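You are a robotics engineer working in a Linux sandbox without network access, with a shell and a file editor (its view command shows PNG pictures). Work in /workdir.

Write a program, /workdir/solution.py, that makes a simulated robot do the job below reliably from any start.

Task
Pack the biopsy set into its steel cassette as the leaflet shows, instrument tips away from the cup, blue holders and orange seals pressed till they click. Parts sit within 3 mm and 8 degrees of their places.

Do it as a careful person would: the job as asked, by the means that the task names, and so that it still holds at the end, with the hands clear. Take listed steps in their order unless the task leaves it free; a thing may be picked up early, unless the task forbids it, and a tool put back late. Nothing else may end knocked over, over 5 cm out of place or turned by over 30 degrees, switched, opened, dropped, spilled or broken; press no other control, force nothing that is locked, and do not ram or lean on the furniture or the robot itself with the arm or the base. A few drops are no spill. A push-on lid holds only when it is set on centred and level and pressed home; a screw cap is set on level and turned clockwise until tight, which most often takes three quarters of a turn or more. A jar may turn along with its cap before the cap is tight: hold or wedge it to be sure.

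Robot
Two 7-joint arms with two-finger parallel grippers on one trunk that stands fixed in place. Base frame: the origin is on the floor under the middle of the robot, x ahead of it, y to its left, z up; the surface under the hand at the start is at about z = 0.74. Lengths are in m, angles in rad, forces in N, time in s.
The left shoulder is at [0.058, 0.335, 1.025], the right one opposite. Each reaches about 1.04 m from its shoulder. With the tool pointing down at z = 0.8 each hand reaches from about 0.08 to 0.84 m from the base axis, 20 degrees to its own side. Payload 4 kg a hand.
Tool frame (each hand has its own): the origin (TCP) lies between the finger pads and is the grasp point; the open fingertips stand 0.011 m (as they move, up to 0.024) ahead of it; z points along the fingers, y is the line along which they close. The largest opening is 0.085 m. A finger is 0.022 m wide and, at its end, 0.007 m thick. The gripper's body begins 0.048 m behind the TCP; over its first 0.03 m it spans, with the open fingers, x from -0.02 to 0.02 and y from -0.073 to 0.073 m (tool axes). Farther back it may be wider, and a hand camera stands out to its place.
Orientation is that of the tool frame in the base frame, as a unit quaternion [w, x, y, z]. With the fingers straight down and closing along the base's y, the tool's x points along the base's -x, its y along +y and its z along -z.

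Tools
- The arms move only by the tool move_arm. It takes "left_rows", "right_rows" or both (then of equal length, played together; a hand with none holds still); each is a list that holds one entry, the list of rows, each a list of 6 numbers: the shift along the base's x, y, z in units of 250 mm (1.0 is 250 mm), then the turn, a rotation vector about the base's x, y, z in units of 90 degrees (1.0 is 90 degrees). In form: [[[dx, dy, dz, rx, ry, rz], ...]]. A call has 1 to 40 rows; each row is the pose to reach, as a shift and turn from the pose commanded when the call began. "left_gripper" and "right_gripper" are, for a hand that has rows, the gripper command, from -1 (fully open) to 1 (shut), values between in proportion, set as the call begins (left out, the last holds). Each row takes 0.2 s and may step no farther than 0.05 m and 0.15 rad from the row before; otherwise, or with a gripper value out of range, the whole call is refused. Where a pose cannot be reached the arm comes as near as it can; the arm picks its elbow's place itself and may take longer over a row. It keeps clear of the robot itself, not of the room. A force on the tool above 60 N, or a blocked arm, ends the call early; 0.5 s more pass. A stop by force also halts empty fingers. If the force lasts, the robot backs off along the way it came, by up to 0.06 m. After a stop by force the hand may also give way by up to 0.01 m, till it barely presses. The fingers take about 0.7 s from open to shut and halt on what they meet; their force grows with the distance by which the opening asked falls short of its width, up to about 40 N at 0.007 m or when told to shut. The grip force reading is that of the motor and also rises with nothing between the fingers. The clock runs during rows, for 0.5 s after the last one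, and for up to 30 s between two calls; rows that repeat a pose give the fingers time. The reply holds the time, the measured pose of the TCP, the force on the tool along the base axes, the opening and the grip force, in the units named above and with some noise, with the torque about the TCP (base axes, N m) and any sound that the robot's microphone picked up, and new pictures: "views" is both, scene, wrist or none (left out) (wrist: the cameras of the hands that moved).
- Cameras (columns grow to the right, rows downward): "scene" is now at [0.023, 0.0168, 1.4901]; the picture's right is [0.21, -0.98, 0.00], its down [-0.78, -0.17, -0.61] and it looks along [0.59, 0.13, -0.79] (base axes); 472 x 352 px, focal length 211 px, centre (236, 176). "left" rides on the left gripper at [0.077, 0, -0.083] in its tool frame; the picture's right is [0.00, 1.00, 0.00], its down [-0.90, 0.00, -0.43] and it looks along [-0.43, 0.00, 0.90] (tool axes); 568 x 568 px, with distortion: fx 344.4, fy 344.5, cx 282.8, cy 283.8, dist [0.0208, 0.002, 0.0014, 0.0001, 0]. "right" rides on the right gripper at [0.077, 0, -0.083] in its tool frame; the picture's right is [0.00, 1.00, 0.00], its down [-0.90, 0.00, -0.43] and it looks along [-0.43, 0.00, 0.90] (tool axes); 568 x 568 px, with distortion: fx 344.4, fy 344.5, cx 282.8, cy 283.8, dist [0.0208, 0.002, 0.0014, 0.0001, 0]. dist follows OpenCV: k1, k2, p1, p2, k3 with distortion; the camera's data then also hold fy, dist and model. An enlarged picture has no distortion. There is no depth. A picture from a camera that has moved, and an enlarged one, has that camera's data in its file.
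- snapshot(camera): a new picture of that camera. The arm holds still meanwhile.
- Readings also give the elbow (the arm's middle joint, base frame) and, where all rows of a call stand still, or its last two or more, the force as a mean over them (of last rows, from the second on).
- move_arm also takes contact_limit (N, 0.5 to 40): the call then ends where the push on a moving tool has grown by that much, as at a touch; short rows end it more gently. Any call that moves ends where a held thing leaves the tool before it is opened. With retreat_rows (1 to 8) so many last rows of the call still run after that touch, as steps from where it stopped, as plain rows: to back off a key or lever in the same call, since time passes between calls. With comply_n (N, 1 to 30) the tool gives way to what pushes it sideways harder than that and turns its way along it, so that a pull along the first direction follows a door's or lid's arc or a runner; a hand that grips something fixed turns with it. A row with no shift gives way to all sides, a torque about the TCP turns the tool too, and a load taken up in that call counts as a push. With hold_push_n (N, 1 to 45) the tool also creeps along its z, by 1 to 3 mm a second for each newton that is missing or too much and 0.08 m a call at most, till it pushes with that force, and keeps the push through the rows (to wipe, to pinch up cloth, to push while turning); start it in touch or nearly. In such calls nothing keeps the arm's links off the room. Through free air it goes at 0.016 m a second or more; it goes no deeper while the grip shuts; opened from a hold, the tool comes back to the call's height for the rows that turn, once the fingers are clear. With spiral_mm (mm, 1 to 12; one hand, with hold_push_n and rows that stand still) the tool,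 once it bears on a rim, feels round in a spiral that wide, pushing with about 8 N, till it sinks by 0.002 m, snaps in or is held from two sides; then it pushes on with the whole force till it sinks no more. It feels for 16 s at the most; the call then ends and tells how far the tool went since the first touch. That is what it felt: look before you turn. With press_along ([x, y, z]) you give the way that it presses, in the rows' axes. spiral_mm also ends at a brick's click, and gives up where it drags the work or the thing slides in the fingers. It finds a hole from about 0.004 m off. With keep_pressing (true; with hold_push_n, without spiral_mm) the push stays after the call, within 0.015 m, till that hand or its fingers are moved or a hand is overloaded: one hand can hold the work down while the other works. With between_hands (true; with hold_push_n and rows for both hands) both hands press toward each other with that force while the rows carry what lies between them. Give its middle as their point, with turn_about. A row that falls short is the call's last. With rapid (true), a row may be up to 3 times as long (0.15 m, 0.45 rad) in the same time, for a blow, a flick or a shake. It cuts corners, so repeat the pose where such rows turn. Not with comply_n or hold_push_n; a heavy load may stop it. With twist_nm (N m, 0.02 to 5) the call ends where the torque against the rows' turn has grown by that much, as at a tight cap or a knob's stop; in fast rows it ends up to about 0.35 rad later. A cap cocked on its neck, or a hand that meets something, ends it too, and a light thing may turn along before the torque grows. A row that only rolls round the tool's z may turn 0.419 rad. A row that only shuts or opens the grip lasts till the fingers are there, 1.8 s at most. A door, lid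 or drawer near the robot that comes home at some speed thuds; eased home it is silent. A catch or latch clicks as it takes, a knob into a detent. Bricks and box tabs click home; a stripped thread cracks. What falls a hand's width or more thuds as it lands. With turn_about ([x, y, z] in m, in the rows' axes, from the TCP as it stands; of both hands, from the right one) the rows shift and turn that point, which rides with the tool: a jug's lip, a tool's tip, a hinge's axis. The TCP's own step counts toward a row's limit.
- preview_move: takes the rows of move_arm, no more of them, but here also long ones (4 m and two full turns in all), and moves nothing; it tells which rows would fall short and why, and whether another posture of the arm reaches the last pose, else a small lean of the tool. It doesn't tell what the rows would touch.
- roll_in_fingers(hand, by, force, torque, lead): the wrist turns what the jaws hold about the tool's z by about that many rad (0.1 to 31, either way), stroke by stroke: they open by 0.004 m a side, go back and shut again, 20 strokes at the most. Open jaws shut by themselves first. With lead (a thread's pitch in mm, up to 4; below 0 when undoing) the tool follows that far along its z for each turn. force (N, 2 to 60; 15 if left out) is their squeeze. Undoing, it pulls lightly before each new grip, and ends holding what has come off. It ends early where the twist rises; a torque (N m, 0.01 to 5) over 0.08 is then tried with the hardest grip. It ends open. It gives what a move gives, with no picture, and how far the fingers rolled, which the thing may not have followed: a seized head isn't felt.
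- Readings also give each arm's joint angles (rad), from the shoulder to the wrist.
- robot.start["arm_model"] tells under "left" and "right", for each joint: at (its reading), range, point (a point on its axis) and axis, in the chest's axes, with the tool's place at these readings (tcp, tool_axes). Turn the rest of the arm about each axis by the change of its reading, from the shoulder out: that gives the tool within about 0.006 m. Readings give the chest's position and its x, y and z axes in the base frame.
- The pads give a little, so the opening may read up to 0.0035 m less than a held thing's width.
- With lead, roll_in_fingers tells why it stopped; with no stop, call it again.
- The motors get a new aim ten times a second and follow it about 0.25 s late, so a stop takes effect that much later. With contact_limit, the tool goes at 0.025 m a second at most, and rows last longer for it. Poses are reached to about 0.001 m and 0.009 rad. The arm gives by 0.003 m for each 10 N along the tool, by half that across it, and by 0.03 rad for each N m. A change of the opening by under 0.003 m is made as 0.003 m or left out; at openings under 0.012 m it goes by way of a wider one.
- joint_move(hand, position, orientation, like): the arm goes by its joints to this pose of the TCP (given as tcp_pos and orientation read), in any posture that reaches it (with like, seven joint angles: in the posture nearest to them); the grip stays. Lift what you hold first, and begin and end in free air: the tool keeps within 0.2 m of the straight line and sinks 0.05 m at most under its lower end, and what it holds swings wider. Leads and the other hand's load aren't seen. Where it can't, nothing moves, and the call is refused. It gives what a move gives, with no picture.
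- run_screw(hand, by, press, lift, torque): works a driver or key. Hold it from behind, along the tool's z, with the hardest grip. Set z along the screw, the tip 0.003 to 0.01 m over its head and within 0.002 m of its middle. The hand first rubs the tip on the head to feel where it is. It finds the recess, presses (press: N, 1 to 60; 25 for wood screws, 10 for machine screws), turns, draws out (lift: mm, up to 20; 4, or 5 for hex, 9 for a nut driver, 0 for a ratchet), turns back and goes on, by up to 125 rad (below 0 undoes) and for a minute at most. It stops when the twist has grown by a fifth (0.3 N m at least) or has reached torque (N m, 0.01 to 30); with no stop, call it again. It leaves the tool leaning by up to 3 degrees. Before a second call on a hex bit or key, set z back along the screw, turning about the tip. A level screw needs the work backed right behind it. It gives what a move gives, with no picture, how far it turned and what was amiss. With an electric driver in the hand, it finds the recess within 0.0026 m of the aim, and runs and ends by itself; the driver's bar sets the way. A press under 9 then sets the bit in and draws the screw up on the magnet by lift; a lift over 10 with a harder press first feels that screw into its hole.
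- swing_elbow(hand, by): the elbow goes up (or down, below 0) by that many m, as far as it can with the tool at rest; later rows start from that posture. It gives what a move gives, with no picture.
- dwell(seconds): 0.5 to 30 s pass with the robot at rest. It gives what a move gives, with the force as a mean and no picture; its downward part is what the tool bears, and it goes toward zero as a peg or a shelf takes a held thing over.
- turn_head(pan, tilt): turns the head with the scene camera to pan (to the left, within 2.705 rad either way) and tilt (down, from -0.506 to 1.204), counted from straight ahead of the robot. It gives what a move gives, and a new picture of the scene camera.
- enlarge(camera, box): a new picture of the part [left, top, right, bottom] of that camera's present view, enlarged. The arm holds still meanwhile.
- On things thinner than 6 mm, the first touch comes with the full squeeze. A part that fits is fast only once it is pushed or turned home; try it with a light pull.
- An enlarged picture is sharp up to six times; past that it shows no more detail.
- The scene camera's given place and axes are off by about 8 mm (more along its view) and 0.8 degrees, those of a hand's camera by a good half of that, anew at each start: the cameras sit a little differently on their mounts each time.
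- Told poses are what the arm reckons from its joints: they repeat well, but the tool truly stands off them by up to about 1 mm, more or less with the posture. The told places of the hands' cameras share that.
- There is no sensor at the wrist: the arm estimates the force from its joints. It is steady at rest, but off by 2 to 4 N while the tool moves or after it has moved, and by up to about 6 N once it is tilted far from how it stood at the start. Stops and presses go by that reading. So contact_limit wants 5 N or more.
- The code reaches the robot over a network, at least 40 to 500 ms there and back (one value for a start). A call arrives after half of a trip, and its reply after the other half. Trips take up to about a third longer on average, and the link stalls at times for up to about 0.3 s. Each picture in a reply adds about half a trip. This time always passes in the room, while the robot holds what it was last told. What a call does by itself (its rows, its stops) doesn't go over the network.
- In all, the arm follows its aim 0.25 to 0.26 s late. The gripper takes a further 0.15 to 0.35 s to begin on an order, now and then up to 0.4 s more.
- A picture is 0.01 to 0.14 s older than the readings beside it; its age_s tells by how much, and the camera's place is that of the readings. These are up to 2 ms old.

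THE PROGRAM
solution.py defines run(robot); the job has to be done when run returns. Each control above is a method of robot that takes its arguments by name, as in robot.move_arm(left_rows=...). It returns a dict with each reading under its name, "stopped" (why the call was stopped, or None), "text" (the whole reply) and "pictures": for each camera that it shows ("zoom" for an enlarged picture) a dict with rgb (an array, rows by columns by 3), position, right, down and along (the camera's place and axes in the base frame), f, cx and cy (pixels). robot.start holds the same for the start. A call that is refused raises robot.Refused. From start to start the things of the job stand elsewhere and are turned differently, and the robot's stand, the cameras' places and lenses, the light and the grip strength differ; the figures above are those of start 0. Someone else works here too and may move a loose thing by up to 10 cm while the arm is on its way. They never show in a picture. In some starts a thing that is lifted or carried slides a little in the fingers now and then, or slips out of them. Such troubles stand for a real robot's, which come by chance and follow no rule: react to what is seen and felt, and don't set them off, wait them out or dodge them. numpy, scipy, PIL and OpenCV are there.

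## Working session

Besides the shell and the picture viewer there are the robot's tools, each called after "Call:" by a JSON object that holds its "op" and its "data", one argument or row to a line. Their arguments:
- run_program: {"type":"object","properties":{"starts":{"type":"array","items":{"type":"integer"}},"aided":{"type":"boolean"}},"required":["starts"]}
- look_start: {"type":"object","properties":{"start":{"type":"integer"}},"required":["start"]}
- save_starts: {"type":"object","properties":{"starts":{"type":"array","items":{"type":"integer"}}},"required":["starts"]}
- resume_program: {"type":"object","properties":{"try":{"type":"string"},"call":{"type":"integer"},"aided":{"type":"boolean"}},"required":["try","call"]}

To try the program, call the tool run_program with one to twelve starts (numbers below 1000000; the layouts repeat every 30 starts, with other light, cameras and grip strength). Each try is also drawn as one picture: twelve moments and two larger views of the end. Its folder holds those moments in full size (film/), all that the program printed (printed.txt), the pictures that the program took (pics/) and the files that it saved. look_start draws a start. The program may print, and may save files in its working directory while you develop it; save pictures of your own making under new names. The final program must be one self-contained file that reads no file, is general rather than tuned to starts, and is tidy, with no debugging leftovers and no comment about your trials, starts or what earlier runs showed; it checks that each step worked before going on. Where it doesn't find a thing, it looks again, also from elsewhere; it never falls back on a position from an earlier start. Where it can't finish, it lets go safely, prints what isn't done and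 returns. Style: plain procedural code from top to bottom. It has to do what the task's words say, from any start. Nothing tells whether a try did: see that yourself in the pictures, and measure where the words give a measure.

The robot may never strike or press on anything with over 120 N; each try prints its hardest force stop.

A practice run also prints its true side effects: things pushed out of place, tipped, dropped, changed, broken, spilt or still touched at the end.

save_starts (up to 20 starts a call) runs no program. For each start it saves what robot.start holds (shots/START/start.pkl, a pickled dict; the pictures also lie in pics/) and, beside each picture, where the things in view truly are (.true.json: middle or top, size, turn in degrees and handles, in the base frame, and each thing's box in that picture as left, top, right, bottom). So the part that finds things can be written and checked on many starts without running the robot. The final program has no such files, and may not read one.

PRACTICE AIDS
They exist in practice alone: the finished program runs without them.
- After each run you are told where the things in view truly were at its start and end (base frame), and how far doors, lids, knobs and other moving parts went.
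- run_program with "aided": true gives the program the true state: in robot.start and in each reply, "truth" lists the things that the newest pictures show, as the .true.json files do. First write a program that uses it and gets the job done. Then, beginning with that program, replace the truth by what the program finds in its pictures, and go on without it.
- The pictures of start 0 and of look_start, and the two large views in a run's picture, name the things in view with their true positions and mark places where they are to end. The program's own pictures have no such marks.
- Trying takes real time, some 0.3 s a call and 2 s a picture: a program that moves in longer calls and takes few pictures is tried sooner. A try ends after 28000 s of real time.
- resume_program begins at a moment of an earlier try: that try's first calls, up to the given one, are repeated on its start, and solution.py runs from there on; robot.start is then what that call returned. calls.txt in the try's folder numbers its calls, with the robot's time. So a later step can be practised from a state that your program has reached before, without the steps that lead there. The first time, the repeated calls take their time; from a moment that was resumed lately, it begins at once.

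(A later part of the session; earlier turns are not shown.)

```bash
cd /workdir && cat src/i_pack.py src/z_run.py; cat pl4.py
```

```text
# ---------------------------------------------------------------- packing

# How far aside (mm), how high (mm) and how tilted (degrees) a part is seen in its seat.
SEATED, PASSABLE, STARTED = (2.2, 2.2, 5), (2.7, 2.5, 7), (5, 11, 14)


def press(hand, point, unloaded, most):
    """Pushes down toward a point, harder step by step, until a click, its level or a force (N) is reached.

    The loaded arm gives way outward, so the aim goes inward as it goes deeper.
    """
    aim, heard = state["aim"][hand], state["clicks"]
    inward, lag = unit((shoulder(hand) - point) * [1, 1, 0]), min((tool_pose(hand) - aim)[2, 3], 3 * MM)
    for _ in range(10):
        load, miss = force(hand) - unloaded, point - tool_pose(hand)[:3, 3]
        if state["clicks"] > heard or load[2] > most or miss[2] > 0:
            break
        aim = shift(*(0.4 * miss + 0.1 * MM * load)[:2], -4 * MM) @ aim
        deeper = (tool_pose(hand) - aim)[2, 3] - lag - 1.5 * MM
        if not move(hand, shift(*0.32 * deeper * inward) @ aim, step=2.2 * MM, rest=1):
            break


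def press_on_top(hand, part, goal, hardest):
    """Presses a part with the edge of the shut fingertips, which also draws its top toward its place.

    Tells by the click or by the height whether it is home.
    """
    name = part["name"]
    top = np.array([12.5 * MM * (name == "block"), 0, SHAPES[name]["corners"][:, 2].max()])
    wanted, seen = apply(goal, top), apply(part["pose"], top)
    tools = {lean: placed_at(outward(hand, wanted, lean), wanted) @ shift(11 * MM, 0, -fingertip(0))
             for lean in (10, 18, 26, 34)}
    tool = tools[min(tools, key=lambda lean: strain(hand, tools[lean]) + lean / 20)]
    travel(hand, shift(*(seen - wanted)[:2], 0.025) @ tool, width=0)
    line_up(hand, shift(*(seen - wanted)[:2], 0.014) @ tool)
    unloaded, heard = force(hand), state["clicks"]

    def is_home(allowance):
        return state["clicks"] > heard if name in CLICKING else -2.5 * MM < (tool_pose(hand) - tool)[2, 3] < allowance

    advance(hand, tool[:3, 3] - 4 * MM * Z)
    if state["clicks"] == heard:
        press(hand, tool[:3, 3] - 3 * MM * Z, unloaded, 22)
    load, lag = (force(hand) - unloaded)[2], (state["aim"][hand] - tool_pose(hand))[:3, 3]
    note("on top %.1f" % ((tool_pose(hand) - tool)[2, 3] / MM), "load %.0f" % load)  #D
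    if load > 18 and not is_home(0.7 * MM):
        move(hand, shift(*lag * (hardest / load - 1)) @ state["aim"][hand], step=4 * MM, rest=3)
    home = is_home(2 * MM)
    note("PRESSED ON TOP", name, "%.1f" % ((tool_pose(hand) - tool)[2, 3] / MM), home)  #D
    back_off(hand, 0.04)
    return home


def feel_for_seat(hand, tool, depth, lowest, allowance):
    """Lowers the held part onto its seat, each time a little farther aside, till it sinks in. Returns that spot."""
    line_up(hand, shift(z=depth + 3 * MM) @ tool)
    above, heard = state["aim"][hand], state["clicks"]
    for hop in range(22):
        aside = shift(*turn(Z, 137.5 * hop)[:3, 1] * 0.42 * MM * np.sqrt(max(hop - 1, 0)))
        lift = [aside @ above] * 3 * (hop > 0)
        move(hand, *lift, shift(z=lowest - depth - 3 * MM) @ aside @ above, step=3 * MM, rest=1)
        miss, tilt = (aside @ tool - tool_pose(hand))[:3, 3], rotvec(tool @ inverse(tool_pose(hand)))
        note("    hop", hop, np.round((tool_pose(hand) - tool)[:3, 3] / MM, 1).tolist(), np.round(np.degrees(-tilt), 1).tolist())  #D
        if state["clicks"] > heard or -miss[2] < allowance:
            note("HOPS", hop)  #D
            return (aside @ tool)[:2, 3]
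        above = placed_at(spin(0.5 * tilt * Z) @ above, above[:3, 3] + 0.6 * miss * [1, 1, 0])
    back_off(hand, depth + 0.02)
    raise Trouble("it does not go in")


def insert(hand, seat_in_cassette):
    """Puts the held part into its seat, presses it in if it is a push fit, and lets go."""
    held = state["held"][hand]
    name, heard = held["name"], state["clicks"]
    depth, lowest, allowance = np.multiply(ENTRY[KIND[name]], MM)
    travel(hand, shift(z=depth + 0.012) @ state["cassette"] @ seat_in_cassette @ inverse(held["pose"]))
    sight_held(hand)
    sight_cassette(photo(hand, (state["cassette"] @ seat_in_cassette)[:3, 3], 0.1))
    tool, unloaded = state["cassette"] @ seat_in_cassette @ inverse(held["pose"]), force(hand)
    spot = feel_for_seat(hand, tool, depth, lowest, allowance)
    if name in PUSH_FITS and state["clicks"] == heard:
        press(hand, np.r_[tool_pose(hand)[:2, 3], tool[2, 3] - 4 * MM * (name in CLICKING)], unloaded, 26)
    note("INSERTED", name, "%.1f" % ((tool_pose(hand) - tool)[2, 3] / MM), "clicks", state["clicks"] - heard)  #D
    if name in BUSHES + INSTRUMENTS:
        line_up(hand, placed_at(tool, [*spot, tool_pose(hand)[2, 3]]))
    else:
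        back_off(hand, 0.5 * MM)
    let_go(hand, way_in(tool))


def in_place(part, goal, limits):
    """Whether a part is seen well enough and near enough to its goal; the cup's empty ring looks much like it."""
    off = (middle_of(part["name"], part["pose"]) - middle_of(part["name"], goal)) / MM
    errors = length(off[:2]), off[2], angle_between(part["pose"][:3, 2], goal[:3, 2])
    return part["quality"] > FAIR_FIT + 0.07 * (part["name"] == "cup") and np.less(errors, limits).all()


def view_cassette(hand, spot, half):
    views = look_twice(hand, state["cassette"], spot, (half, half))
    align_with_cassette(views)
    return views


def fit_seated(views, name, goal):
    """Fits a part in its seat, where it may stand proud and, as a push fit, askew."""
    covers = screens() + [thing for thing in packed_things() if thing[0] != name]
    leans = [UPRIGHT] + [turn(axis, 7) for axis in (X, Y, -X, -Y) if name in PUSH_FITS]
    fits = [refine_closely(views, name, shift(z=rise * MM) @ goal @ lean, [3] * 6, screens=covers)
            for rise in (0, 4, 8) for lean in leans]
    pose, quality = max(fits, key=lambda fit: fit[1] - 0.02 * (fit[0] - goal)[2, 3] / MM)
    quality *= min(1, 0.65 + max(colour_match(view, name, pose) for view in views))
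    note("CHECK", name, "%.2f" % quality, brief(placed_at(pose @ inverse(goal), middle_of(name, pose) - middle_of(name, goal))), versus(name, pose))  #D
    return {"name": name, "pose": pose, "quality": quality}


def make_sure(hand, name, seat_in_cassette):
    """Looks at a part that went in without a click; a push fit is pressed from above till it is home and straight."""
    home = name not in PUSH_FITS
    for hardest in (48, 52, 55, None):
        spot = middle_of(name, state["cassette"] @ seat_in_cassette)
        views = view_cassette(hand, spot, max(0.07, 0.6 * SHAPES[name]["size"]))
        goal = state["cassette"] @ seat_in_cassette
        part = fit_seated(views, name, goal)
        if home and in_place(part, goal, SEATED):
            return
        if not hardest and name in BUSHES and in_place(part, goal, PASSABLE):
            return
        if not (hardest and name in PUSH_FITS and in_place(part, goal, STARTED)):
            break
        home = press_on_top(hand, part, goal, hardest)
        if home and name in CLICKING:
            return
    state["loose"].append({**part, "quality": 1})
    raise Trouble("it is not in its place")


def follow(stops, name, part, seat_in_cassette):
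    """Carries a plan out as far as the first place where the part is let go; tells whether that is its seat."""
    for i, (action, hand, number, pose) in enumerate(stops):
        if action == "take" and i == 0:
            pick(hand, part, pose, number)
        elif action == "meeting":
            hand_over(hand, pose, *stops[i + 1][2:])
        elif action == "place":
            set_down(hand, pose)
            return False
        elif action == "seat":
            heard = state["clicks"]
            insert(hand, inverse(state["cassette"]) @ pose)
            if name not in CLICKING or state["clicks"] <= heard:
                make_sure(hand, name, seat_in_cassette)
            return True


def make_room(part):
    """Takes a loose part that lies hard by this one to a free place; tells whether there was one."""
    outline_points = cKDTree(apply(part["pose"], SHAPES[part["name"]]["edges"][:, 0]))
    nearness = [(outline_points.query(apply(loose["pose"], SHAPES[loose["name"]]["edges"][:, 0]))[0].min(), i)
                for i, loose in enumerate(state["loose"]) if loose is not part]
    neighbour = nearness and min(nearness)[0] < 0.025 and examine(state["loose"][min(nearness)[1]])
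    stops = neighbour and plan(neighbour["name"], None, neighbour)
    if stops:
        follow(stops, neighbour["name"], neighbour, None)
    return bool(stops)


def pack(name, seat_in_cassette):
    """Does one step of the leaflet. After a mishap it sets the part down, finds it again and starts afresh.

    A bush that sticks in its hole is only pressed again: a pull would lift the cassette.
    """
    state["doubts"], mishap, regrip = [], "it was only moved about", False
    for _ in range(12):
        holder, part = next(iter(state["held"]), None), None
        carried = state["held"][holder]["name"] if holder else name
        regrip = holder and (carried != name or not regrip)
        try:
            part = None if holder else locate(name)
            goal = state["cassette"] @ seat_in_cassette
            if part and name not in CLICKING and in_place(part, goal, STARTED if name in BUSHES else SEATED):
                forget(part)
                if name in BUSHES:
                    make_sure(nearer_hand(goal[:3, 3]), name, seat_in_cassette)
                return
            stops = plan(carried, None if regrip else goal, part, holder)
            if not stops and not (part and make_room(part)):
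                raise Trouble("no grip reaches it")
            if follow(stops, name, part, seat_in_cassette):
                return
        except (Trouble, state["robot"].Refused) as trouble:
            mishap = trouble
            print("Mishap with the %s: %s" % (name, trouble))
            if any(part is loose for loose in state["loose"]) and part["quality"] < GOOD_FIT:
                refute(part)
            note("TROUBLE", name, trouble)  #D
            state["troubles"] = state.get("troubles", 0) + 1  #D
            if state["troubles"] > 9: break  #D
    raise Trouble("%s: %s" % (name, mishap))


def review_packed():
    """Before the lid goes on: a part that lay loosely in its seat and is no longer there is to be packed anew."""
    centre = state["cassette"][:3, 3]
    views = view_cassette(nearer_hand(centre), centre, 0.13)
    for name, goal in packed_things():
        if name not in PUSH_FITS:
            part = fit_seated(views, name, goal)
            if not in_place(part, goal, PASSABLE):
                state["packed"] = [thing for thing in state["packed"] if thing[0] != name]
                state["loose"].append({**part, "quality": 1})


# ---------------------------------------------------------------- the job

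def get_ready():
    """Calibrates both hand cameras on the cassette and takes stock of the table."""
    state["aim"] = {hand: tool_pose(hand) for hand in HANDS}
    state["mount"] = {hand: inverse(tool_pose(hand)) @ told_camera(state["lens"][hand]) for hand in HANDS}
    state["skew"] = {hand: np.eye(4) for hand in HANDS}
    state["balance"] = {hand: np.ones(3, np.float32) for hand in HANDS}
    state["cassette"] = find_cassette("left")
    views = []
    for hand in HANDS:
        state["board"] = state["cassette"] @ shift(-0.08, 0, -FLOOR_HEIGHT)
        state["leaflet"] = state["board"] @ shift(0.185) @ LEAFLET_SLANT @ np.diag([1, 1.3, 1, 1])
        park(other(hand))
        calibrate(hand)
        state["board"] = state["cassette"] @ shift(-0.08, 0, -FLOOR_HEIGHT)
        views += look_round(hand)
    state["board"] = refine(views, "board", state["board"], (2, 2, 0.3, 0.01, 0.01, 1), screens=screens())[0]
    note("board", brief(state["board"]))  #D
    find_leaflet(views[::4])
    remember([part for view in views for name in KIND for part in detect(view, name)])
    note("stock", "; ".join("%s %.2f %s" % (p["name"], p["quality"], np.round(middle_of(p["name"], p["pose"]) / MM).astype(int).tolist()) for p in state["loose"]))  #D


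def stand_down(hand):
    """Sets down what a hand still holds and takes the hand out of the way."""
    if hand in state["held"]:
        try:
            stops = plan(state["held"][hand]["name"], None, holder=hand)
            if len(stops) != 1:
                raise Trouble("no free place in reach")
            set_down(hand, stops[0][3])
        except Trouble:
            advance(hand, tool_pose(hand)[:3, 3] * [1, 1, 0] + TABLE_HEIGHT * Z)
            let_go(hand, -Z)
    park(hand)


def run(robot):
    state.update(robot=robot, reply=robot.start, lens=robot.start["pictures"], clicks=0,
                 held={}, loose=[], packed=[], refuted=[], doubts=[])
    try:
        get_ready()
        reviewed = False
        while steps_left():
            if steps_left()[0][0] == "lid" and not reviewed:
                note("STEP review")  #D
                review_packed()
                reviewed = True
            name, seat_in_cassette = steps_left()[0]
            note("STEP", name)  #D
            pack(name, seat_in_cassette)
            state["packed"].append((name, seat_in_cassette))
    except Exception as trouble:
        print("Stopped,", trouble)
    for hand in HANDS:
        try:
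            stand_down(hand)
        except (Trouble, robot.Refused) as trouble:
            print("The", hand, "hand is not parked:", trouble)
    if steps_left():
        print("Not done:", ", ".join(name for name, _ in steps_left()))
    else:
        print("The set is packed and sealed.")
from dev import *
import dev
def why(name,pose,g,spare,part):
    ch=GRIPS[KIND[name]][g]
    for s in symmetries(name):
        tool=pose@s@ch['pose']
        if tool[2,2]>-0.85: continue
        pts=apply(tool,gripper_points(ch['width']+spare))
        print('   g',g,np.round(np.degrees(rotvec(tool@DOWN))),[(t[0],round(float(gaps(pts,obstacles([t])).min()/MM),1)) for t in surroundings(but=part) if gaps(pts,obstacles([t])).min()<3*MM])
v=lv('029_start137',34); state.update(v['state']); plan('bar',None,None,'left')
v=lv('029_start137',33); state.update(v['state']); state['doubts']=[]
part=state['loose'][0]; print(part['name']); st=plan('bar',state['cassette']@STEPS[1][1],part); why('bar',part['pose'],58,OPEN_TO_TAKE,part)
for R,name in (('029_start133','purple gauge'),('029_start138','green tamper')):
    n=len(glob.glob('runs/%s/v*.pkl'%R)); v=lv(R,n); state.update(v['state'])
    part=[p for p in state['loose'] if p['name']==name][0]; print(brief(inverse(state['cassette'])@part['pose']))
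    for spare in (OPEN_TO_TAKE,OPEN_TO_LEAVE,OPEN_TO_LEAVE/2): why(name,part['pose'],17,spare,part)
```

```bash
cd /workdir && cat src/a_base.py src/b_shapes.py src/c_arm.py
```

```text
"""Packs the biopsy set into its cassette in the order of the leaflet.

The hand cameras are first calibrated on the holes in the cassette's floor. Then each part is found by
fitting its shape to two pictures, gripped (and turned upright if need be), felt into its seat, pressed
home, and checked by its click or by sight.

Poses are 4 x 4 matrices in the base frame and lengths are in m; shapes are written in mm.
"""
import itertools
import pickle, time  #D

import cv2
import numpy as np
from scipy.optimize import least_squares
from scipy.spatial import ConvexHull, cKDTree
from scipy.spatial.transform import Rotation

MM = 0.001
X, Y, Z = np.eye(3)
HANDS = ("left", "right")
SIDE = {"left": 1, "right": -1}

# What is known at the moment:
#   reply, aim, clicks            the last readings, each hand's commanded pose, the count of clicks heard
#   lens, mount, skew, balance    each hand's camera as told, and the corrections of its pose and colours
#   cassette, board, leaflet      the poses of the fixtures
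#   loose, held, packed           the parts on the table, in each hand and in the cassette
#   refuted, doubts               sightings that proved false and grips that failed
state = {}


class Trouble(Exception):
    """A step did not work out and has to be tried afresh."""


def note(*words):  #D
    with open("log.txt", "a") as f:  #D
        print("%6.1f" % state.get("reply", {}).get("time", 0), "%5.0f" % time.process_time(), *words, file=f)  #D
def brief(pose):  #D
    return "%s %s" % (np.round(pose[:3, 3] / MM, 1).tolist(), np.round(np.degrees(rotvec(pose)), 1).tolist())  #D
TRUE = {"white bush": "white guide bush", "black bush": "black guide bush", "pink bush": "pink guide bush", "cup": "small steel cup", "vial": "steam indicator vial", "seal": "tamper seal", "block": "silicone guide block", "bar": "notched silicone bar", "lid": "cassette lid", "purple gauge": "depth gauge", "red probe": "ball probe", "green tamper": "tissue tamper", "yellow obturator": "blunt obturator"}  #D
def versus(name, pose):  #D
    c = SHAPES[name]["corners"]  #D
    centre = apply(pose, (c.max(0) + c.min(0)) / 2)  #D
    ts = [t for t in state.get("truth") or [] if t["name"] == TRUE[name]]  #D
    if not ts: return ""  #D
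    t = min(ts, key=lambda t: length(centre - t["centre"]))  #D
    return "TRUE est-true %s yaw %s tilt %s (est %.1f)" % (np.round((centre - t["centre"]) / MM, 1).tolist(), t["yaw"], t["tilt"], angle_between(pose[:3, 2], Z))  #D
# ---------------------------------------------------------------- geometry

def shift(x=0.0, y=0.0, z=0.0):
    pose = np.eye(4)
    pose[:3, 3] = x, y, z
    return pose


def spin(vector):
    pose = np.eye(4)
    pose[:3, :3] = cv2.Rodrigues(np.asarray(vector, float))[0]
    return pose


def turn(axis, degrees):
    return spin(axis * np.radians(degrees))


def rotvec(pose):
    return Rotation.from_matrix(pose[:3, :3]).as_rotvec()


def inverse(pose):
    return np.linalg.inv(pose)


def apply(pose, points):
    return points @ pose[:3, :3].T + pose[:3, 3]


def placed_at(pose, point):
    pose = pose.copy()
    pose[:3, 3] = point
    return pose


def length(vectors):
    return np.linalg.norm(vectors, axis=-1)


def unit(vectors):
    return vectors / np.maximum(length(vectors), 1e-12)[..., None]


def heading(vector):
    return np.degrees(np.arctan2(vector[1], vector[0]))


def angle_between(a, b):
    return np.degrees(np.arccos(np.clip(unit(a) @ unit(b), -1, 1)))


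def nudge(step):
    """The small motion made of three shifts and a rotation vector."""
    return shift(*step[:3]) @ spin(step[3:6])


# ---------------------------------------------------------------- shapes: unions of convex solids

def solid(corners):
    """A convex solid: corners, face planes and points along the edges (place, direction, two normals)."""
    corners = np.array(corners, float) * MM
    hull = ConvexHull(corners)
    spacing = np.clip(np.ptp(corners, axis=0).max() / 45, 1.2 * MM, 6 * MM)
    edges = []
    for facet, neighbours in enumerate(hull.neighbors):
        for k, neighbour in enumerate(neighbours):
            n1, n2 = hull.equations[[facet, neighbour], :3]
            if neighbour > facet and n1 @ n2 < 0.9999:
                a, b = corners[np.delete(hull.simplices[facet], k)]
                count = round(length(b - a) / spacing)
                edges += [(a + (b - a) * (i + 0.5) / count, unit(b - a), n1, n2) for i in range(count)]
    return {"corners": corners, "planes": np.unique(hull.equations.round(6), axis=0), "edges": np.array(edges)}


def box(x, y, z):
    return solid(list(itertools.product(x, y, z)))


def slab(x, y, half_x, half_y, z):
    return box((x - half_x, x + half_x), (y - half_y, y + half_y), z)


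def drum(*rings, x=0, y=0):
    """A solid of revolution through rings of (radius, height)."""
    sides = 16 if rings[0][0] < 6 else 32
    angles = np.arange(sides) * 2 * np.pi / sides
    return solid([(x + r * np.cos(a), y + r * np.sin(a), z) for r, z in rings for a in angles])


def disc(radius, z, x=0, y=0):
    """A circle on a surface: a seam or the rim of a hole."""
    return drum((radius, z - 0.04), (radius, z + 0.04), x=x, y=y)


def shape(*solids, colour=None):
    """Joins solids, the first of which bears the colour, and drops the edges along their joints."""
    kept = []
    for piece in solids:
        edges = piece["edges"]
        for neighbour in solids:
            for normal in (2, 3):
                probe = np.c_[edges[:, 0] + 0.2 * MM * edges[:, normal], np.ones(len(edges))]
                buried = (probe @ neighbour["planes"].T).max(axis=1) < 0.01 * MM
                edges = edges[~buried | (np.ptp(piece["corners"][:, 2]) < 0.1 * MM)]
        kept.append(edges)
    corners = np.vstack([piece["corners"] for piece in solids])
    return {"solids": solids, "edges": np.vstack(kept), "corners": corners, "colour": colour,
            "middle": solids[0]["corners"].mean(axis=0), "size": np.ptp(corners, axis=0).max()}


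def tooth(left, right):
    profile = (left, 14), (right, 14), (right, 20), (right - 3, 23), (left + 3, 23), (left, 20)
    return solid([(x, y, z) for x, z in profile for y in (-6, 6)])


def bush(colour):
    return shape(drum((6.5, 16), (6.5, 29)), drum((5, 0), (5, 16)), disc(1.6, 29), colour=colour)


def instrument(colour, *tip):
    return shape(drum((5, -32.3), (7.05, -30.2), (7.05, 30.2), (5, 32.3)), drum((3, -54), (3, 54)), *tip, colour=colour)


BLUE = (50, 100, 148)
SHAPES = {
    "block": shape(slab(0, 0, 36, 12, (0, 15)), *[disc(5.4, 15, x) for x in (-25, 0, 25)], colour=BLUE),
    "bar": shape(slab(0, 0, 62, 6, (0, 14)),
                 *[tooth(max(x - 11.3, -62), min(x + 11.3, 62)) for x in range(-60, 61, 30)], colour=BLUE),
    "red probe": instrument((150, 35, 35), drum((1.2, 54), (1.2, 64.5)), drum((2.4, 64.5), (2.4, 69))),
    "yellow obturator": instrument((190, 150, 30), drum((3, 54), (3, 61), (1.2, 69))),
    "green tamper": instrument((35, 115, 55), drum((2, 54), (2, 65)), drum((4.9, 65), (4.9, 69))),
    "purple gauge": instrument((105, 70, 140), drum((4.5, 55), (4.5, 59.2)), drum((1, 59.2), (1, 69))),
    "white bush": bush((210, 206, 200)),
    "black bush": bush((36, 36, 36)),
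    "pink bush": bush((158, 104, 120)),
    "vial": shape(drum((7.7, 21.5), (7.7, 32)), drum((7, 0), (6.7, 21.5)), colour=(95, 67, 48)),
    "cup": shape(drum((17.8, 0), (17.4, 28)), disc(15.15, 28), disc(17.8, 3.7), colour=(130, 130, 130)),
    "seal": shape(drum((9, 0), (9, 15.5), (7.5, 17)), disc(3.7, 0), colour=(160, 85, 36)),
    "lid": shape(slab(0, 0, 29.4, 6.2, (3, 21)), slab(0, 0, 118.3, 73, (0, 3)), slab(0, 0, 114, 69, (2.96, 3.04)),
                 *[disc(r, 3, x) for r in (4.2, 8.65) for x in (-130, 130)], colour=(50, 103, 105)),
    "floor": shape(slab(0, 0, 73, 118, (-4, 0)), slab(0, 78, 65.5, 9.2, (0, 4)), slab(0, -6, 65.5, 9.2, (0, 4)),
                   slab(-24, -86, 39.5, 15.4, (0, 4)), drum((21.3, 0), (21.3, 5.3), x=42, y=-74),
                   drum((10, 0), (10, 9.3), x=-20, y=-50)),
    "walls": shape(*[piece for s in (-1, 1) for piece in (
        slab(71.5 * s, 0, 1.5, 118, (0, 35.5)), slab(0, 116.5 * s, 70, 1.5, (0, 35.5)),
        slab(0, 130 * s, 14, 12, (27, 33)), drum((3.3, 33), (3.3, 46), (2.1, 49.3), y=130 * s))]),
    "board": shape(slab(0, 0, 170, 290, (0, 8)), slab(25, -225, 11, 51, (8, 18)), slab(-47, -226, 13, 13, (8, 18)),
                   slab(-116.5, 221, 6, 65, (8, 31)), slab(-32, 221, 6, 65, (8, 31)),
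                   *[piece for s in (-1, 1) for piece in (
                       slab(-83, 68 * s, 48, 4, (8, 16)), slab(80, 122 * s, 25, 3, (8, 16)),
                       slab(3, 88 * s, 3, 14, (8, 16)), slab(157, 88 * s, 3, 14, (8, 16)))]),
    "leaflet": shape(box((0, 297), (-210, 210), (-1, 0)), box((13, 83), (-155.5, -45.5), (-0.04, 0.04)),
                     *[slab(54, 101 * s, 46, 100, (-0.04, 0.04)) for s in (-1, 1)]),
    "table": shape(slab(0, 0, 900, 1200, (-50, 0)), slab(680, 0, 300, 1200, (0, 150))),
    "finger": shape(box((-11, 11), (0, 7.5), (-38, 0)),
                    solid([(x, y, z) for x in (-11, 11) for y, z in ((7, -2), (13.5, -7), (14.5, -40), (7, -40))]),
                    solid([(x * w, y, z) for x in (-1, 1) for w, y, z in (
                        (14, 7, -38), (14, 16, -38), (14, 33, -46), (20, 48, -100), (20, 7, -100))])),
    "palm": shape(slab(0, 0, 20, 42, (-92, -48)), drum((43, -380), (43, -92)), slab(-43, 0, 13, 22, (-125, -78)),
                  slab(81, 0, 19, 24, (-118, -79)), slab(60, 0, 22, 48, (-182, -120))),
}
INSTRUMENTS = ("purple gauge", "green tamper", "yellow obturator", "red probe")
BUSHES = ("white bush", "black bush", "pink bush")
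KIND = {"block": "block", "bar": "bar", **dict.fromkeys(INSTRUMENTS, "instrument"), **dict.fromkeys(BUSHES, "bush"),
        "vial": "vial", "cup": "cup", "lid": "lid", "seal": "seal"}

# The ways a kind of part can rest, the right way up first, and the turn after which each looks the same.
UPRIGHT, LYING, ON_SIDE, INVERTED = np.eye(4), turn(Y, 90), turn(X, 90), turn(X, 180)
RESTS = {"block": [(UPRIGHT, 180), (ON_SIDE, 360), (INVERTED, 180)],
         "bar": [(UPRIGHT, 180), (ON_SIDE, 360), (INVERTED, 180)],
         "instrument": [(LYING, 360)],
         "bush": [(UPRIGHT, 1), (turn(Y, 86), 360), (INVERTED, 1)],
         "vial": [(UPRIGHT, 1), (turn(Y, 87), 360), (INVERTED, 1)],
         "cup": [(UPRIGHT, 1), (LYING, 360), (INVERTED, 1)],
         "seal": [(UPRIGHT, 1), (LYING, 360), (INVERTED, 1)],
         "lid": [(UPRIGHT, 180)]}


def seat(x, y, z, orientation=UPRIGHT):
    return shift(x * MM, y * MM, z * MM) @ orientation


# The leaflet's steps: each part and its place in the cassette.
TIP_LEFT = turn(Z, 90) @ LYING
STEPS = [("block", seat(-24, -86, 0)), ("bar", seat(0, 78, 0)), ("bar", seat(0, -6, 0)),
         *[(name, seat(x, 36, 17, TIP_LEFT)) for name, x in zip(INSTRUMENTS, (45, 15, -15, -45))],
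         *[(name, seat(x, -86, 4)) for name, x in zip(BUSHES, (-49, -24, 1))],
         ("vial", seat(-20, -50, 0)), ("cup", seat(42, -74, 0)), ("lid", seat(0, 0, 35.5, turn(Z, 90))),
         ("seal", seat(0, 130, 38.5)), ("seal", seat(0, -130, 38.5))]
CLICKING = ("block", "bar", "seal")
PUSH_FITS = CLICKING + BUSHES

# Heights over the seated place (mm): where a part meets its seat, where the hand aims while it feels
# for the seat, and under which the part has found it.
ENTRY = {"block": (4, -4, 2.6), "bar": (4, -4, 2.6), "instrument": (9, -1, 4.5), "bush": (11, -1, 9.6),
         "vial": (9.3, -1, 4.6), "cup": (5.3, -2.7, 2.6), "lid": (14, -1, 7), "seal": (11, 3, 6.2)}


# ---------------------------------------------------------------- the arms

UPPER_ARM, FOREARM, WRIST = 0.421, 0.3145, 0.3095
JOINT_SIGNS = {"left": np.array([-1, 1, 1, 1, 1, 1, 1]), "right": np.array([1, 1, -1, 1, -1, 1, -1])}
DOWN = turn(X, 180)


def shoulder(hand):
    return np.array([0.06, 0.335 * SIDE[hand], 1.025])


def other(hand):
    return "left" if hand == "right" else "right"


def nearer_hand(point):
    return "left" if point[1] > 0 else "right"


def tool_from_joints(hand, joints):
    a = joints * JOINT_SIGNS[hand]
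    pose = shift(*shoulder(hand))
    for i, link in enumerate((UPPER_ARM, FOREARM, WRIST)):
        pose = pose @ spin(Z * a[2 * i]) @ spin(Y * a[2 * i + 1]) @ shift(z=link)
    return pose @ spin(Z * (a[6] + np.pi))


def postures(hand, tools):
    """Elbow-up joint angles for many tool poses, and how strained each is (inf: out of reach)."""
    span = tools[:, :3, 3] - WRIST * tools[:, :3, 2] - shoulder(hand)
    distance = length(span)
    bend = np.arccos(np.clip((distance ** 2 - UPPER_ARM ** 2 - FOREARM ** 2) / (2 * UPPER_ARM * FOREARM), -1, 1))
    clear_of_trunk = span[:, 0] > 0.14 + 0.55 * np.clip(-span[:, 1] * SIDE[hand] - 0.4, 0, 0.3)
    joints, least = np.zeros((len(tools), 7)), np.full(len(tools), np.inf)
    for swivel in (0 * bend, 0 * bend + 0.6, 0 * bend - 0.6):
        ahead, aside = FOREARM * np.sin(bend) * np.cos(swivel), FOREARM * np.sin(bend) * np.sin(swivel)
        out = np.sqrt(np.maximum(length(span[:, :2]) ** 2 - aside ** 2, 1e-6))
        pan = np.arctan2(span[:, 1], span[:, 0]) - np.arctan2(aside, out)
        pitch = np.arctan2(out, span[:, 2]) - np.arctan2(ahead, UPPER_ARM + FOREARM * np.cos(bend))
        forearm = Rotation.from_euler("ZYZ", np.c_[pan, pitch, swivel]) * Rotation.from_rotvec(np.outer(bend, Y))
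        m = (forearm.inv().as_matrix() @ tools[:, :3, :3] * [-1, -1, 1]).transpose(1, 2, 0)
        twist, roll = np.arctan2(m[1, 2], m[0, 2]), np.arctan2(m[2, 1], -m[2, 0])
        flex = np.arccos(np.clip(m[2, 2], -1, 1))
        excess = np.maximum(np.c_[0.8 - bend, flex - 1.7, 0.5 - flex, abs(twist) - 1.5, abs(roll) - 2.2], 0)
        cost = excess @ [4, 3, 6, 1.5, 2] + 0.4 * abs(swivel) + 0.05 * abs(roll)
        better = (cost < least) & (distance > 0.29) & (distance < 0.72) & clear_of_trunk
        better &= (np.abs(np.c_[flex, twist, roll, pan]) < [1.95, 2.6, 2.8, 1.9]).all(axis=1)
        joints[better], least[better] = np.c_[pan, pitch, swivel, bend, twist, flex, roll][better], cost[better]
    return joints * JOINT_SIGNS[hand], least


def strain(hand, tool):
    return postures(hand, tool[None])[1][0]


def within_reach(hand, tool):
    """Draws a pose in toward the shoulder where it would stretch the arm straight."""
    span = tool[:3, 3] - WRIST * tool[:3, 2] - shoulder(hand)
    excess = length(span[:2]) - np.sqrt(max(0.722 ** 2 - span[2] ** 2, 0))
    return shift(*-max(excess, 0) * unit(span[:2])) @ tool


def tool_pose(hand):
    w, x, y, z = state["reply"][hand + "_orientation"]
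    return shift(*state["reply"][hand + "_tcp_pos"]) @ spin(Rotation.from_quat([x, y, z, w]).as_rotvec())


def opening(hand):
    return state["reply"][hand + "_gripper_width"]


def force(hand):
    return np.array(state["reply"][hand + "_ft_force"])


def held_pose(hand):
    return tool_pose(hand) @ state["held"][hand]["pose"]


def check_grips():
    """Notices a part that has left the fingers, and notes the ground below as the place to look for it."""
    for hand, held in list(state["held"].items()):
        if opening(hand) < held["width"] - 6 * MM:
            pose = stood(held["name"], RESTS[KIND[held["name"]]][0][0], middle_of(held["name"], held_pose(hand)))
            del state["held"][hand]
            if not state["held"]:
                state["loose"].append({"name": held["name"], "pose": pose, "quality": 1, "leeway": 0.1})
                note("LOST", held["name"])  #D
                raise Trouble("it slipped out of the fingers")


def take_reply(hand, reply, target):
    """Keeps the readings and the commanded pose; tells whether the call ran to its end."""
    state["reply"] = reply
    sounds = " ".join(line for line in reply["text"].splitlines() if line.startswith("heard"))
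    state["clicks"] += sounds.count("snap") + sounds.count("click") - sounds.count("pop")
    complete = not reply["stopped"] and "out of reach" not in reply["text"]
    state["aim"][hand] = target if complete else tool_pose(hand)
    extra = [l[:230] for l in reply["text"].splitlines() if not l.startswith(("time", "left_", "right_", "chest", "head ", "left joints", "right joints"))]  #D
    note("    ", hand[0], brief(tool_pose(hand) @ DOWN), "err", np.round((tool_pose(hand) - target)[:3, 3] / MM, 1).tolist(), "F", force(hand).tolist(), "w", opening(hand), reply[hand + "_grasp_force"], *extra)  #D
    check_grips()
    return complete


def move(hand, *targets, width=None, step=0.04, rest=0, **options):
    """Moves in straight lines through the targets; the fingers set off for the width at once."""
    path = [state["aim"][hand]]
    for target in targets or path[:1]:
        last = path[-1]
        way, swing = (target - last)[:3, 3], rotvec(target @ inverse(last))
        count = int(max(length(way) / step, length(swing) / 0.13)) + 1
        path += [placed_at(spin(swing * share) @ last, last[:3, 3] + way * share)
                 for share in np.arange(1, count + 1) / count]
    path += path[-1:] * rest
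    if width is not None:
        options[hand + "_gripper"] = float(np.clip(1 - 2 * width / 0.085, -1, 1))
    while len(path) > 1:
        rows = []
        for pose in path[1:41]:
            rows.append([*(pose - path[0])[:3, 3] / 0.25, *rotvec(pose @ inverse(path[0])) / (np.pi / 2)])
            if length(rows[-1][3:]) > 1.5:
                break
        path = path[len(rows):]
        options[hand + "_rows"] = [np.array(rows).tolist()]
        if not take_reply(hand, state["robot"].move_arm(**options), path[0]):
            return False
    return True


def swing_to(hand, target):
    """Goes to a pose in free air by the joints."""
    x, y, z, w = Rotation.from_matrix(target[:3, :3]).as_quat().tolist()
    reply = state["robot"].joint_move(hand=hand, position=target[:3, 3].tolist(), orientation=[w, x, y, z],
                                      like=postures(hand, target[None])[0][0].tolist())
    return take_reply(hand, reply, target)


def outward(hand, point, lean, roll=0, sideways=0):
    """A tool orientation that leans away from the shoulder, with the camera on the far side."""
    return turn(Z, heading(point - shoulder(hand))) @ turn(Y, -lean) @ turn(X, sideways) @ turn(Z, roll) @ DOWN


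# ---------------------------------------------------------------- keeping clear of things

def fingertip(width):
    """How far ahead of the TCP the fingertips stand."""
    return np.interp(width, [0, 0.036, 0.06, 0.085], [0.024, 0.023, 0.019, 0.0108])


def fingers(tool, width):
    return [("finger", tool @ turn(Z, angle) @ shift(0, width / 2, fingertip(width))) for angle in (0, 180)]


def skin(name, spacing):
    """Points spread over the surface of a shape."""
    points = [SHAPES[name]["corners"], SHAPES[name]["edges"][::2, 0]]
    for piece in SHAPES[name]["solids"]:
        ranges = [np.arange(values.min() + spacing / 2, values.max(), spacing) for values in piece["corners"].T]
        grid = np.stack(np.meshgrid(*ranges), axis=-1).reshape(-1, 3)
        heights = grid @ piece["planes"][:, :3].T + piece["planes"][:, 3]
        height, normal = heights.max(axis=1), piece["planes"][heights.argmax(axis=1), :3]
        points.append((grid - height[:, None] * normal)[(height < 0) & (height > -spacing)])
    return np.vstack(points)


FINGER_SKIN, PALM_SKIN = skin("finger", 7 * MM), skin("palm", 14 * MM)


def gripper_points(width):
    return np.vstack([PALM_SKIN] + [apply(pose, FINGER_SKIN) for _, pose in fingers(np.eye(4), width)])


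def fixtures():
    frames = {"table": "board", "board": "board", "floor": "cassette", "walls": "cassette", "leaflet": "leaflet"}
    return [(name, state[frame]) for name, frame in frames.items() if frame in state]


def packed_things():
    return [(name, state["cassette"] @ pose) for name, pose in state["packed"]]


def surroundings(but=None):
    return fixtures() + packed_things() + [(part["name"], part["pose"]) for part in state["loose"] if part is not but]


def obstacles(things):
    """The things' solids, each drawn down to the ground: bounding boxes and planes."""
    bounds, planes = [], []
    for name, pose in things:
        for piece in SHAPES[name]["solids"]:
            corners, normals = apply(pose, piece["corners"]), piece["planes"][:, :3] @ pose[:3, :3].T
            normals[:, 2] = np.maximum(normals[:, 2], 0)
            normals = np.vstack([unit(normals[length(normals) > 0.05]), Z])
            bounds.append([[*corners.min(axis=0)[:2], 0], corners.max(axis=0)])
            planes.append((normals.T, (corners @ normals.T).max(axis=0)))
    return np.array(bounds).reshape(-1, 2, 3) + [[-15 * MM], [15 * MM]], planes


def gaps(points, solids):
    """How far the points stay from each solid near them; below zero they are inside."""
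    bounds, planes = solids
    result = [15 * MM]
    for i in np.flatnonzero(((bounds[:, 0] < points.max(axis=0)) & (bounds[:, 1] > points.min(axis=0))).all(axis=1)):
        near = points[points[:, 2] < bounds[i, 1, 2]]
        near = near[((near > bounds[i, 0]) & (near < bounds[i, 1])).all(axis=1)]
        if len(near):
            result.append((near @ planes[i][0] - planes[i][1]).max(axis=1).min())
    return np.array(result)


def safe_way(hand, target, width):
    """Waypoints to a pose that turn the tool as its joints would and pass over or in front of things."""
    start = state["aim"][hand]
    begin, end = np.array(state["reply"][hand + "_joint angles"]), postures(hand, target[None])[0][0]
    count = int(max(length((target - start)[:3, 3]) / 0.03, np.abs(end - begin).max() / 0.15,
                    length(rotvec(target @ inverse(start))) / 0.11)) + 2
    first, last = (rotvec(pose @ inverse(tool_from_joints(hand, joints)))
                   for pose, joints in ((start, begin), (target, end)))
    way = np.array([placed_at(spin(first * (1 - s) + last * s) @ tool_from_joints(hand, begin * (1 - s) + end * s),
                              (start * (1 - s) + target * s)[:3, 3]) for s in np.linspace(0, 1, count)])
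    body, idle = gripper_points(max(width, opening(hand))), other(hand)
    if hand in state["held"]:
        held = state["held"][hand]
        body = np.vstack([body, apply(held["pose"], SHAPES[held["name"]]["edges"][:, 0])])
    things = surroundings() + [("palm", tool_pose(idle)), *fingers(tool_pose(idle), opening(idle))]
    solids = obstacles(things + ([(state["held"][idle]["name"], held_pose(idle))] if idle in state["held"] else []))
    for rise, back in sorted(itertools.product(np.arange(0, 0.33, 0.015), (0, 0.06, 0.12, 0.2)), key=sum):
        raised = way.copy()
        raised[:, 2, 3] = np.maximum(way[:, 2, 3], way[:, 2, 3].min() + rise)
        detour = raised.copy()
        detour[:, 0, 3] = np.minimum(way[:, 0, 3], way[:, 0, 3].max() - back)
        path = [within_reach(hand, pose) for pose in (raised[0], *detour, raised[-1])]
        if all(gaps(apply((a + b) / 2, body), solids).min() > 7 * MM and gaps(apply(b, body), solids).min() > 7 * MM
               for a, b in zip(path[:1] + path, path)):
            way = [b for a, b in zip([start] + path, path) if not np.allclose(a, b, atol=1e-5)]
            pauses = [[b] * 2 * int(b[2, 3] > a[2, 3] + 5 * MM) for a, b in ((start, path[0]), (target, path[-1]))]
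            return pauses[0] + way + pauses[1] + [target]
    raise Trouble("no clear way")


def travel(hand, target, width=None):
    """Brings a hand through free air to a pose."""
    way = safe_way(hand, target, width or 0)
    if not move(hand, *way, width=width):
        if state["reply"]["stopped"]:
            raise Trouble("stopped on the way")
        note("    short of the way, going by joints")  #D
        above = shift(z=0.07) @ target
        if not (move(hand, shift(z=0.07) @ tool_pose(hand)) and swing_to(hand, above) and move(hand, target)):
            raise Trouble("out of reach")


def park(hand):
    spot = np.array([0.36, 0.52 * SIDE[hand], 1.03])
    if length(tool_pose(hand)[:3, 3] - spot) > 0.02:
        travel(hand, placed_at(outward(hand, spot, -5), spot))
```

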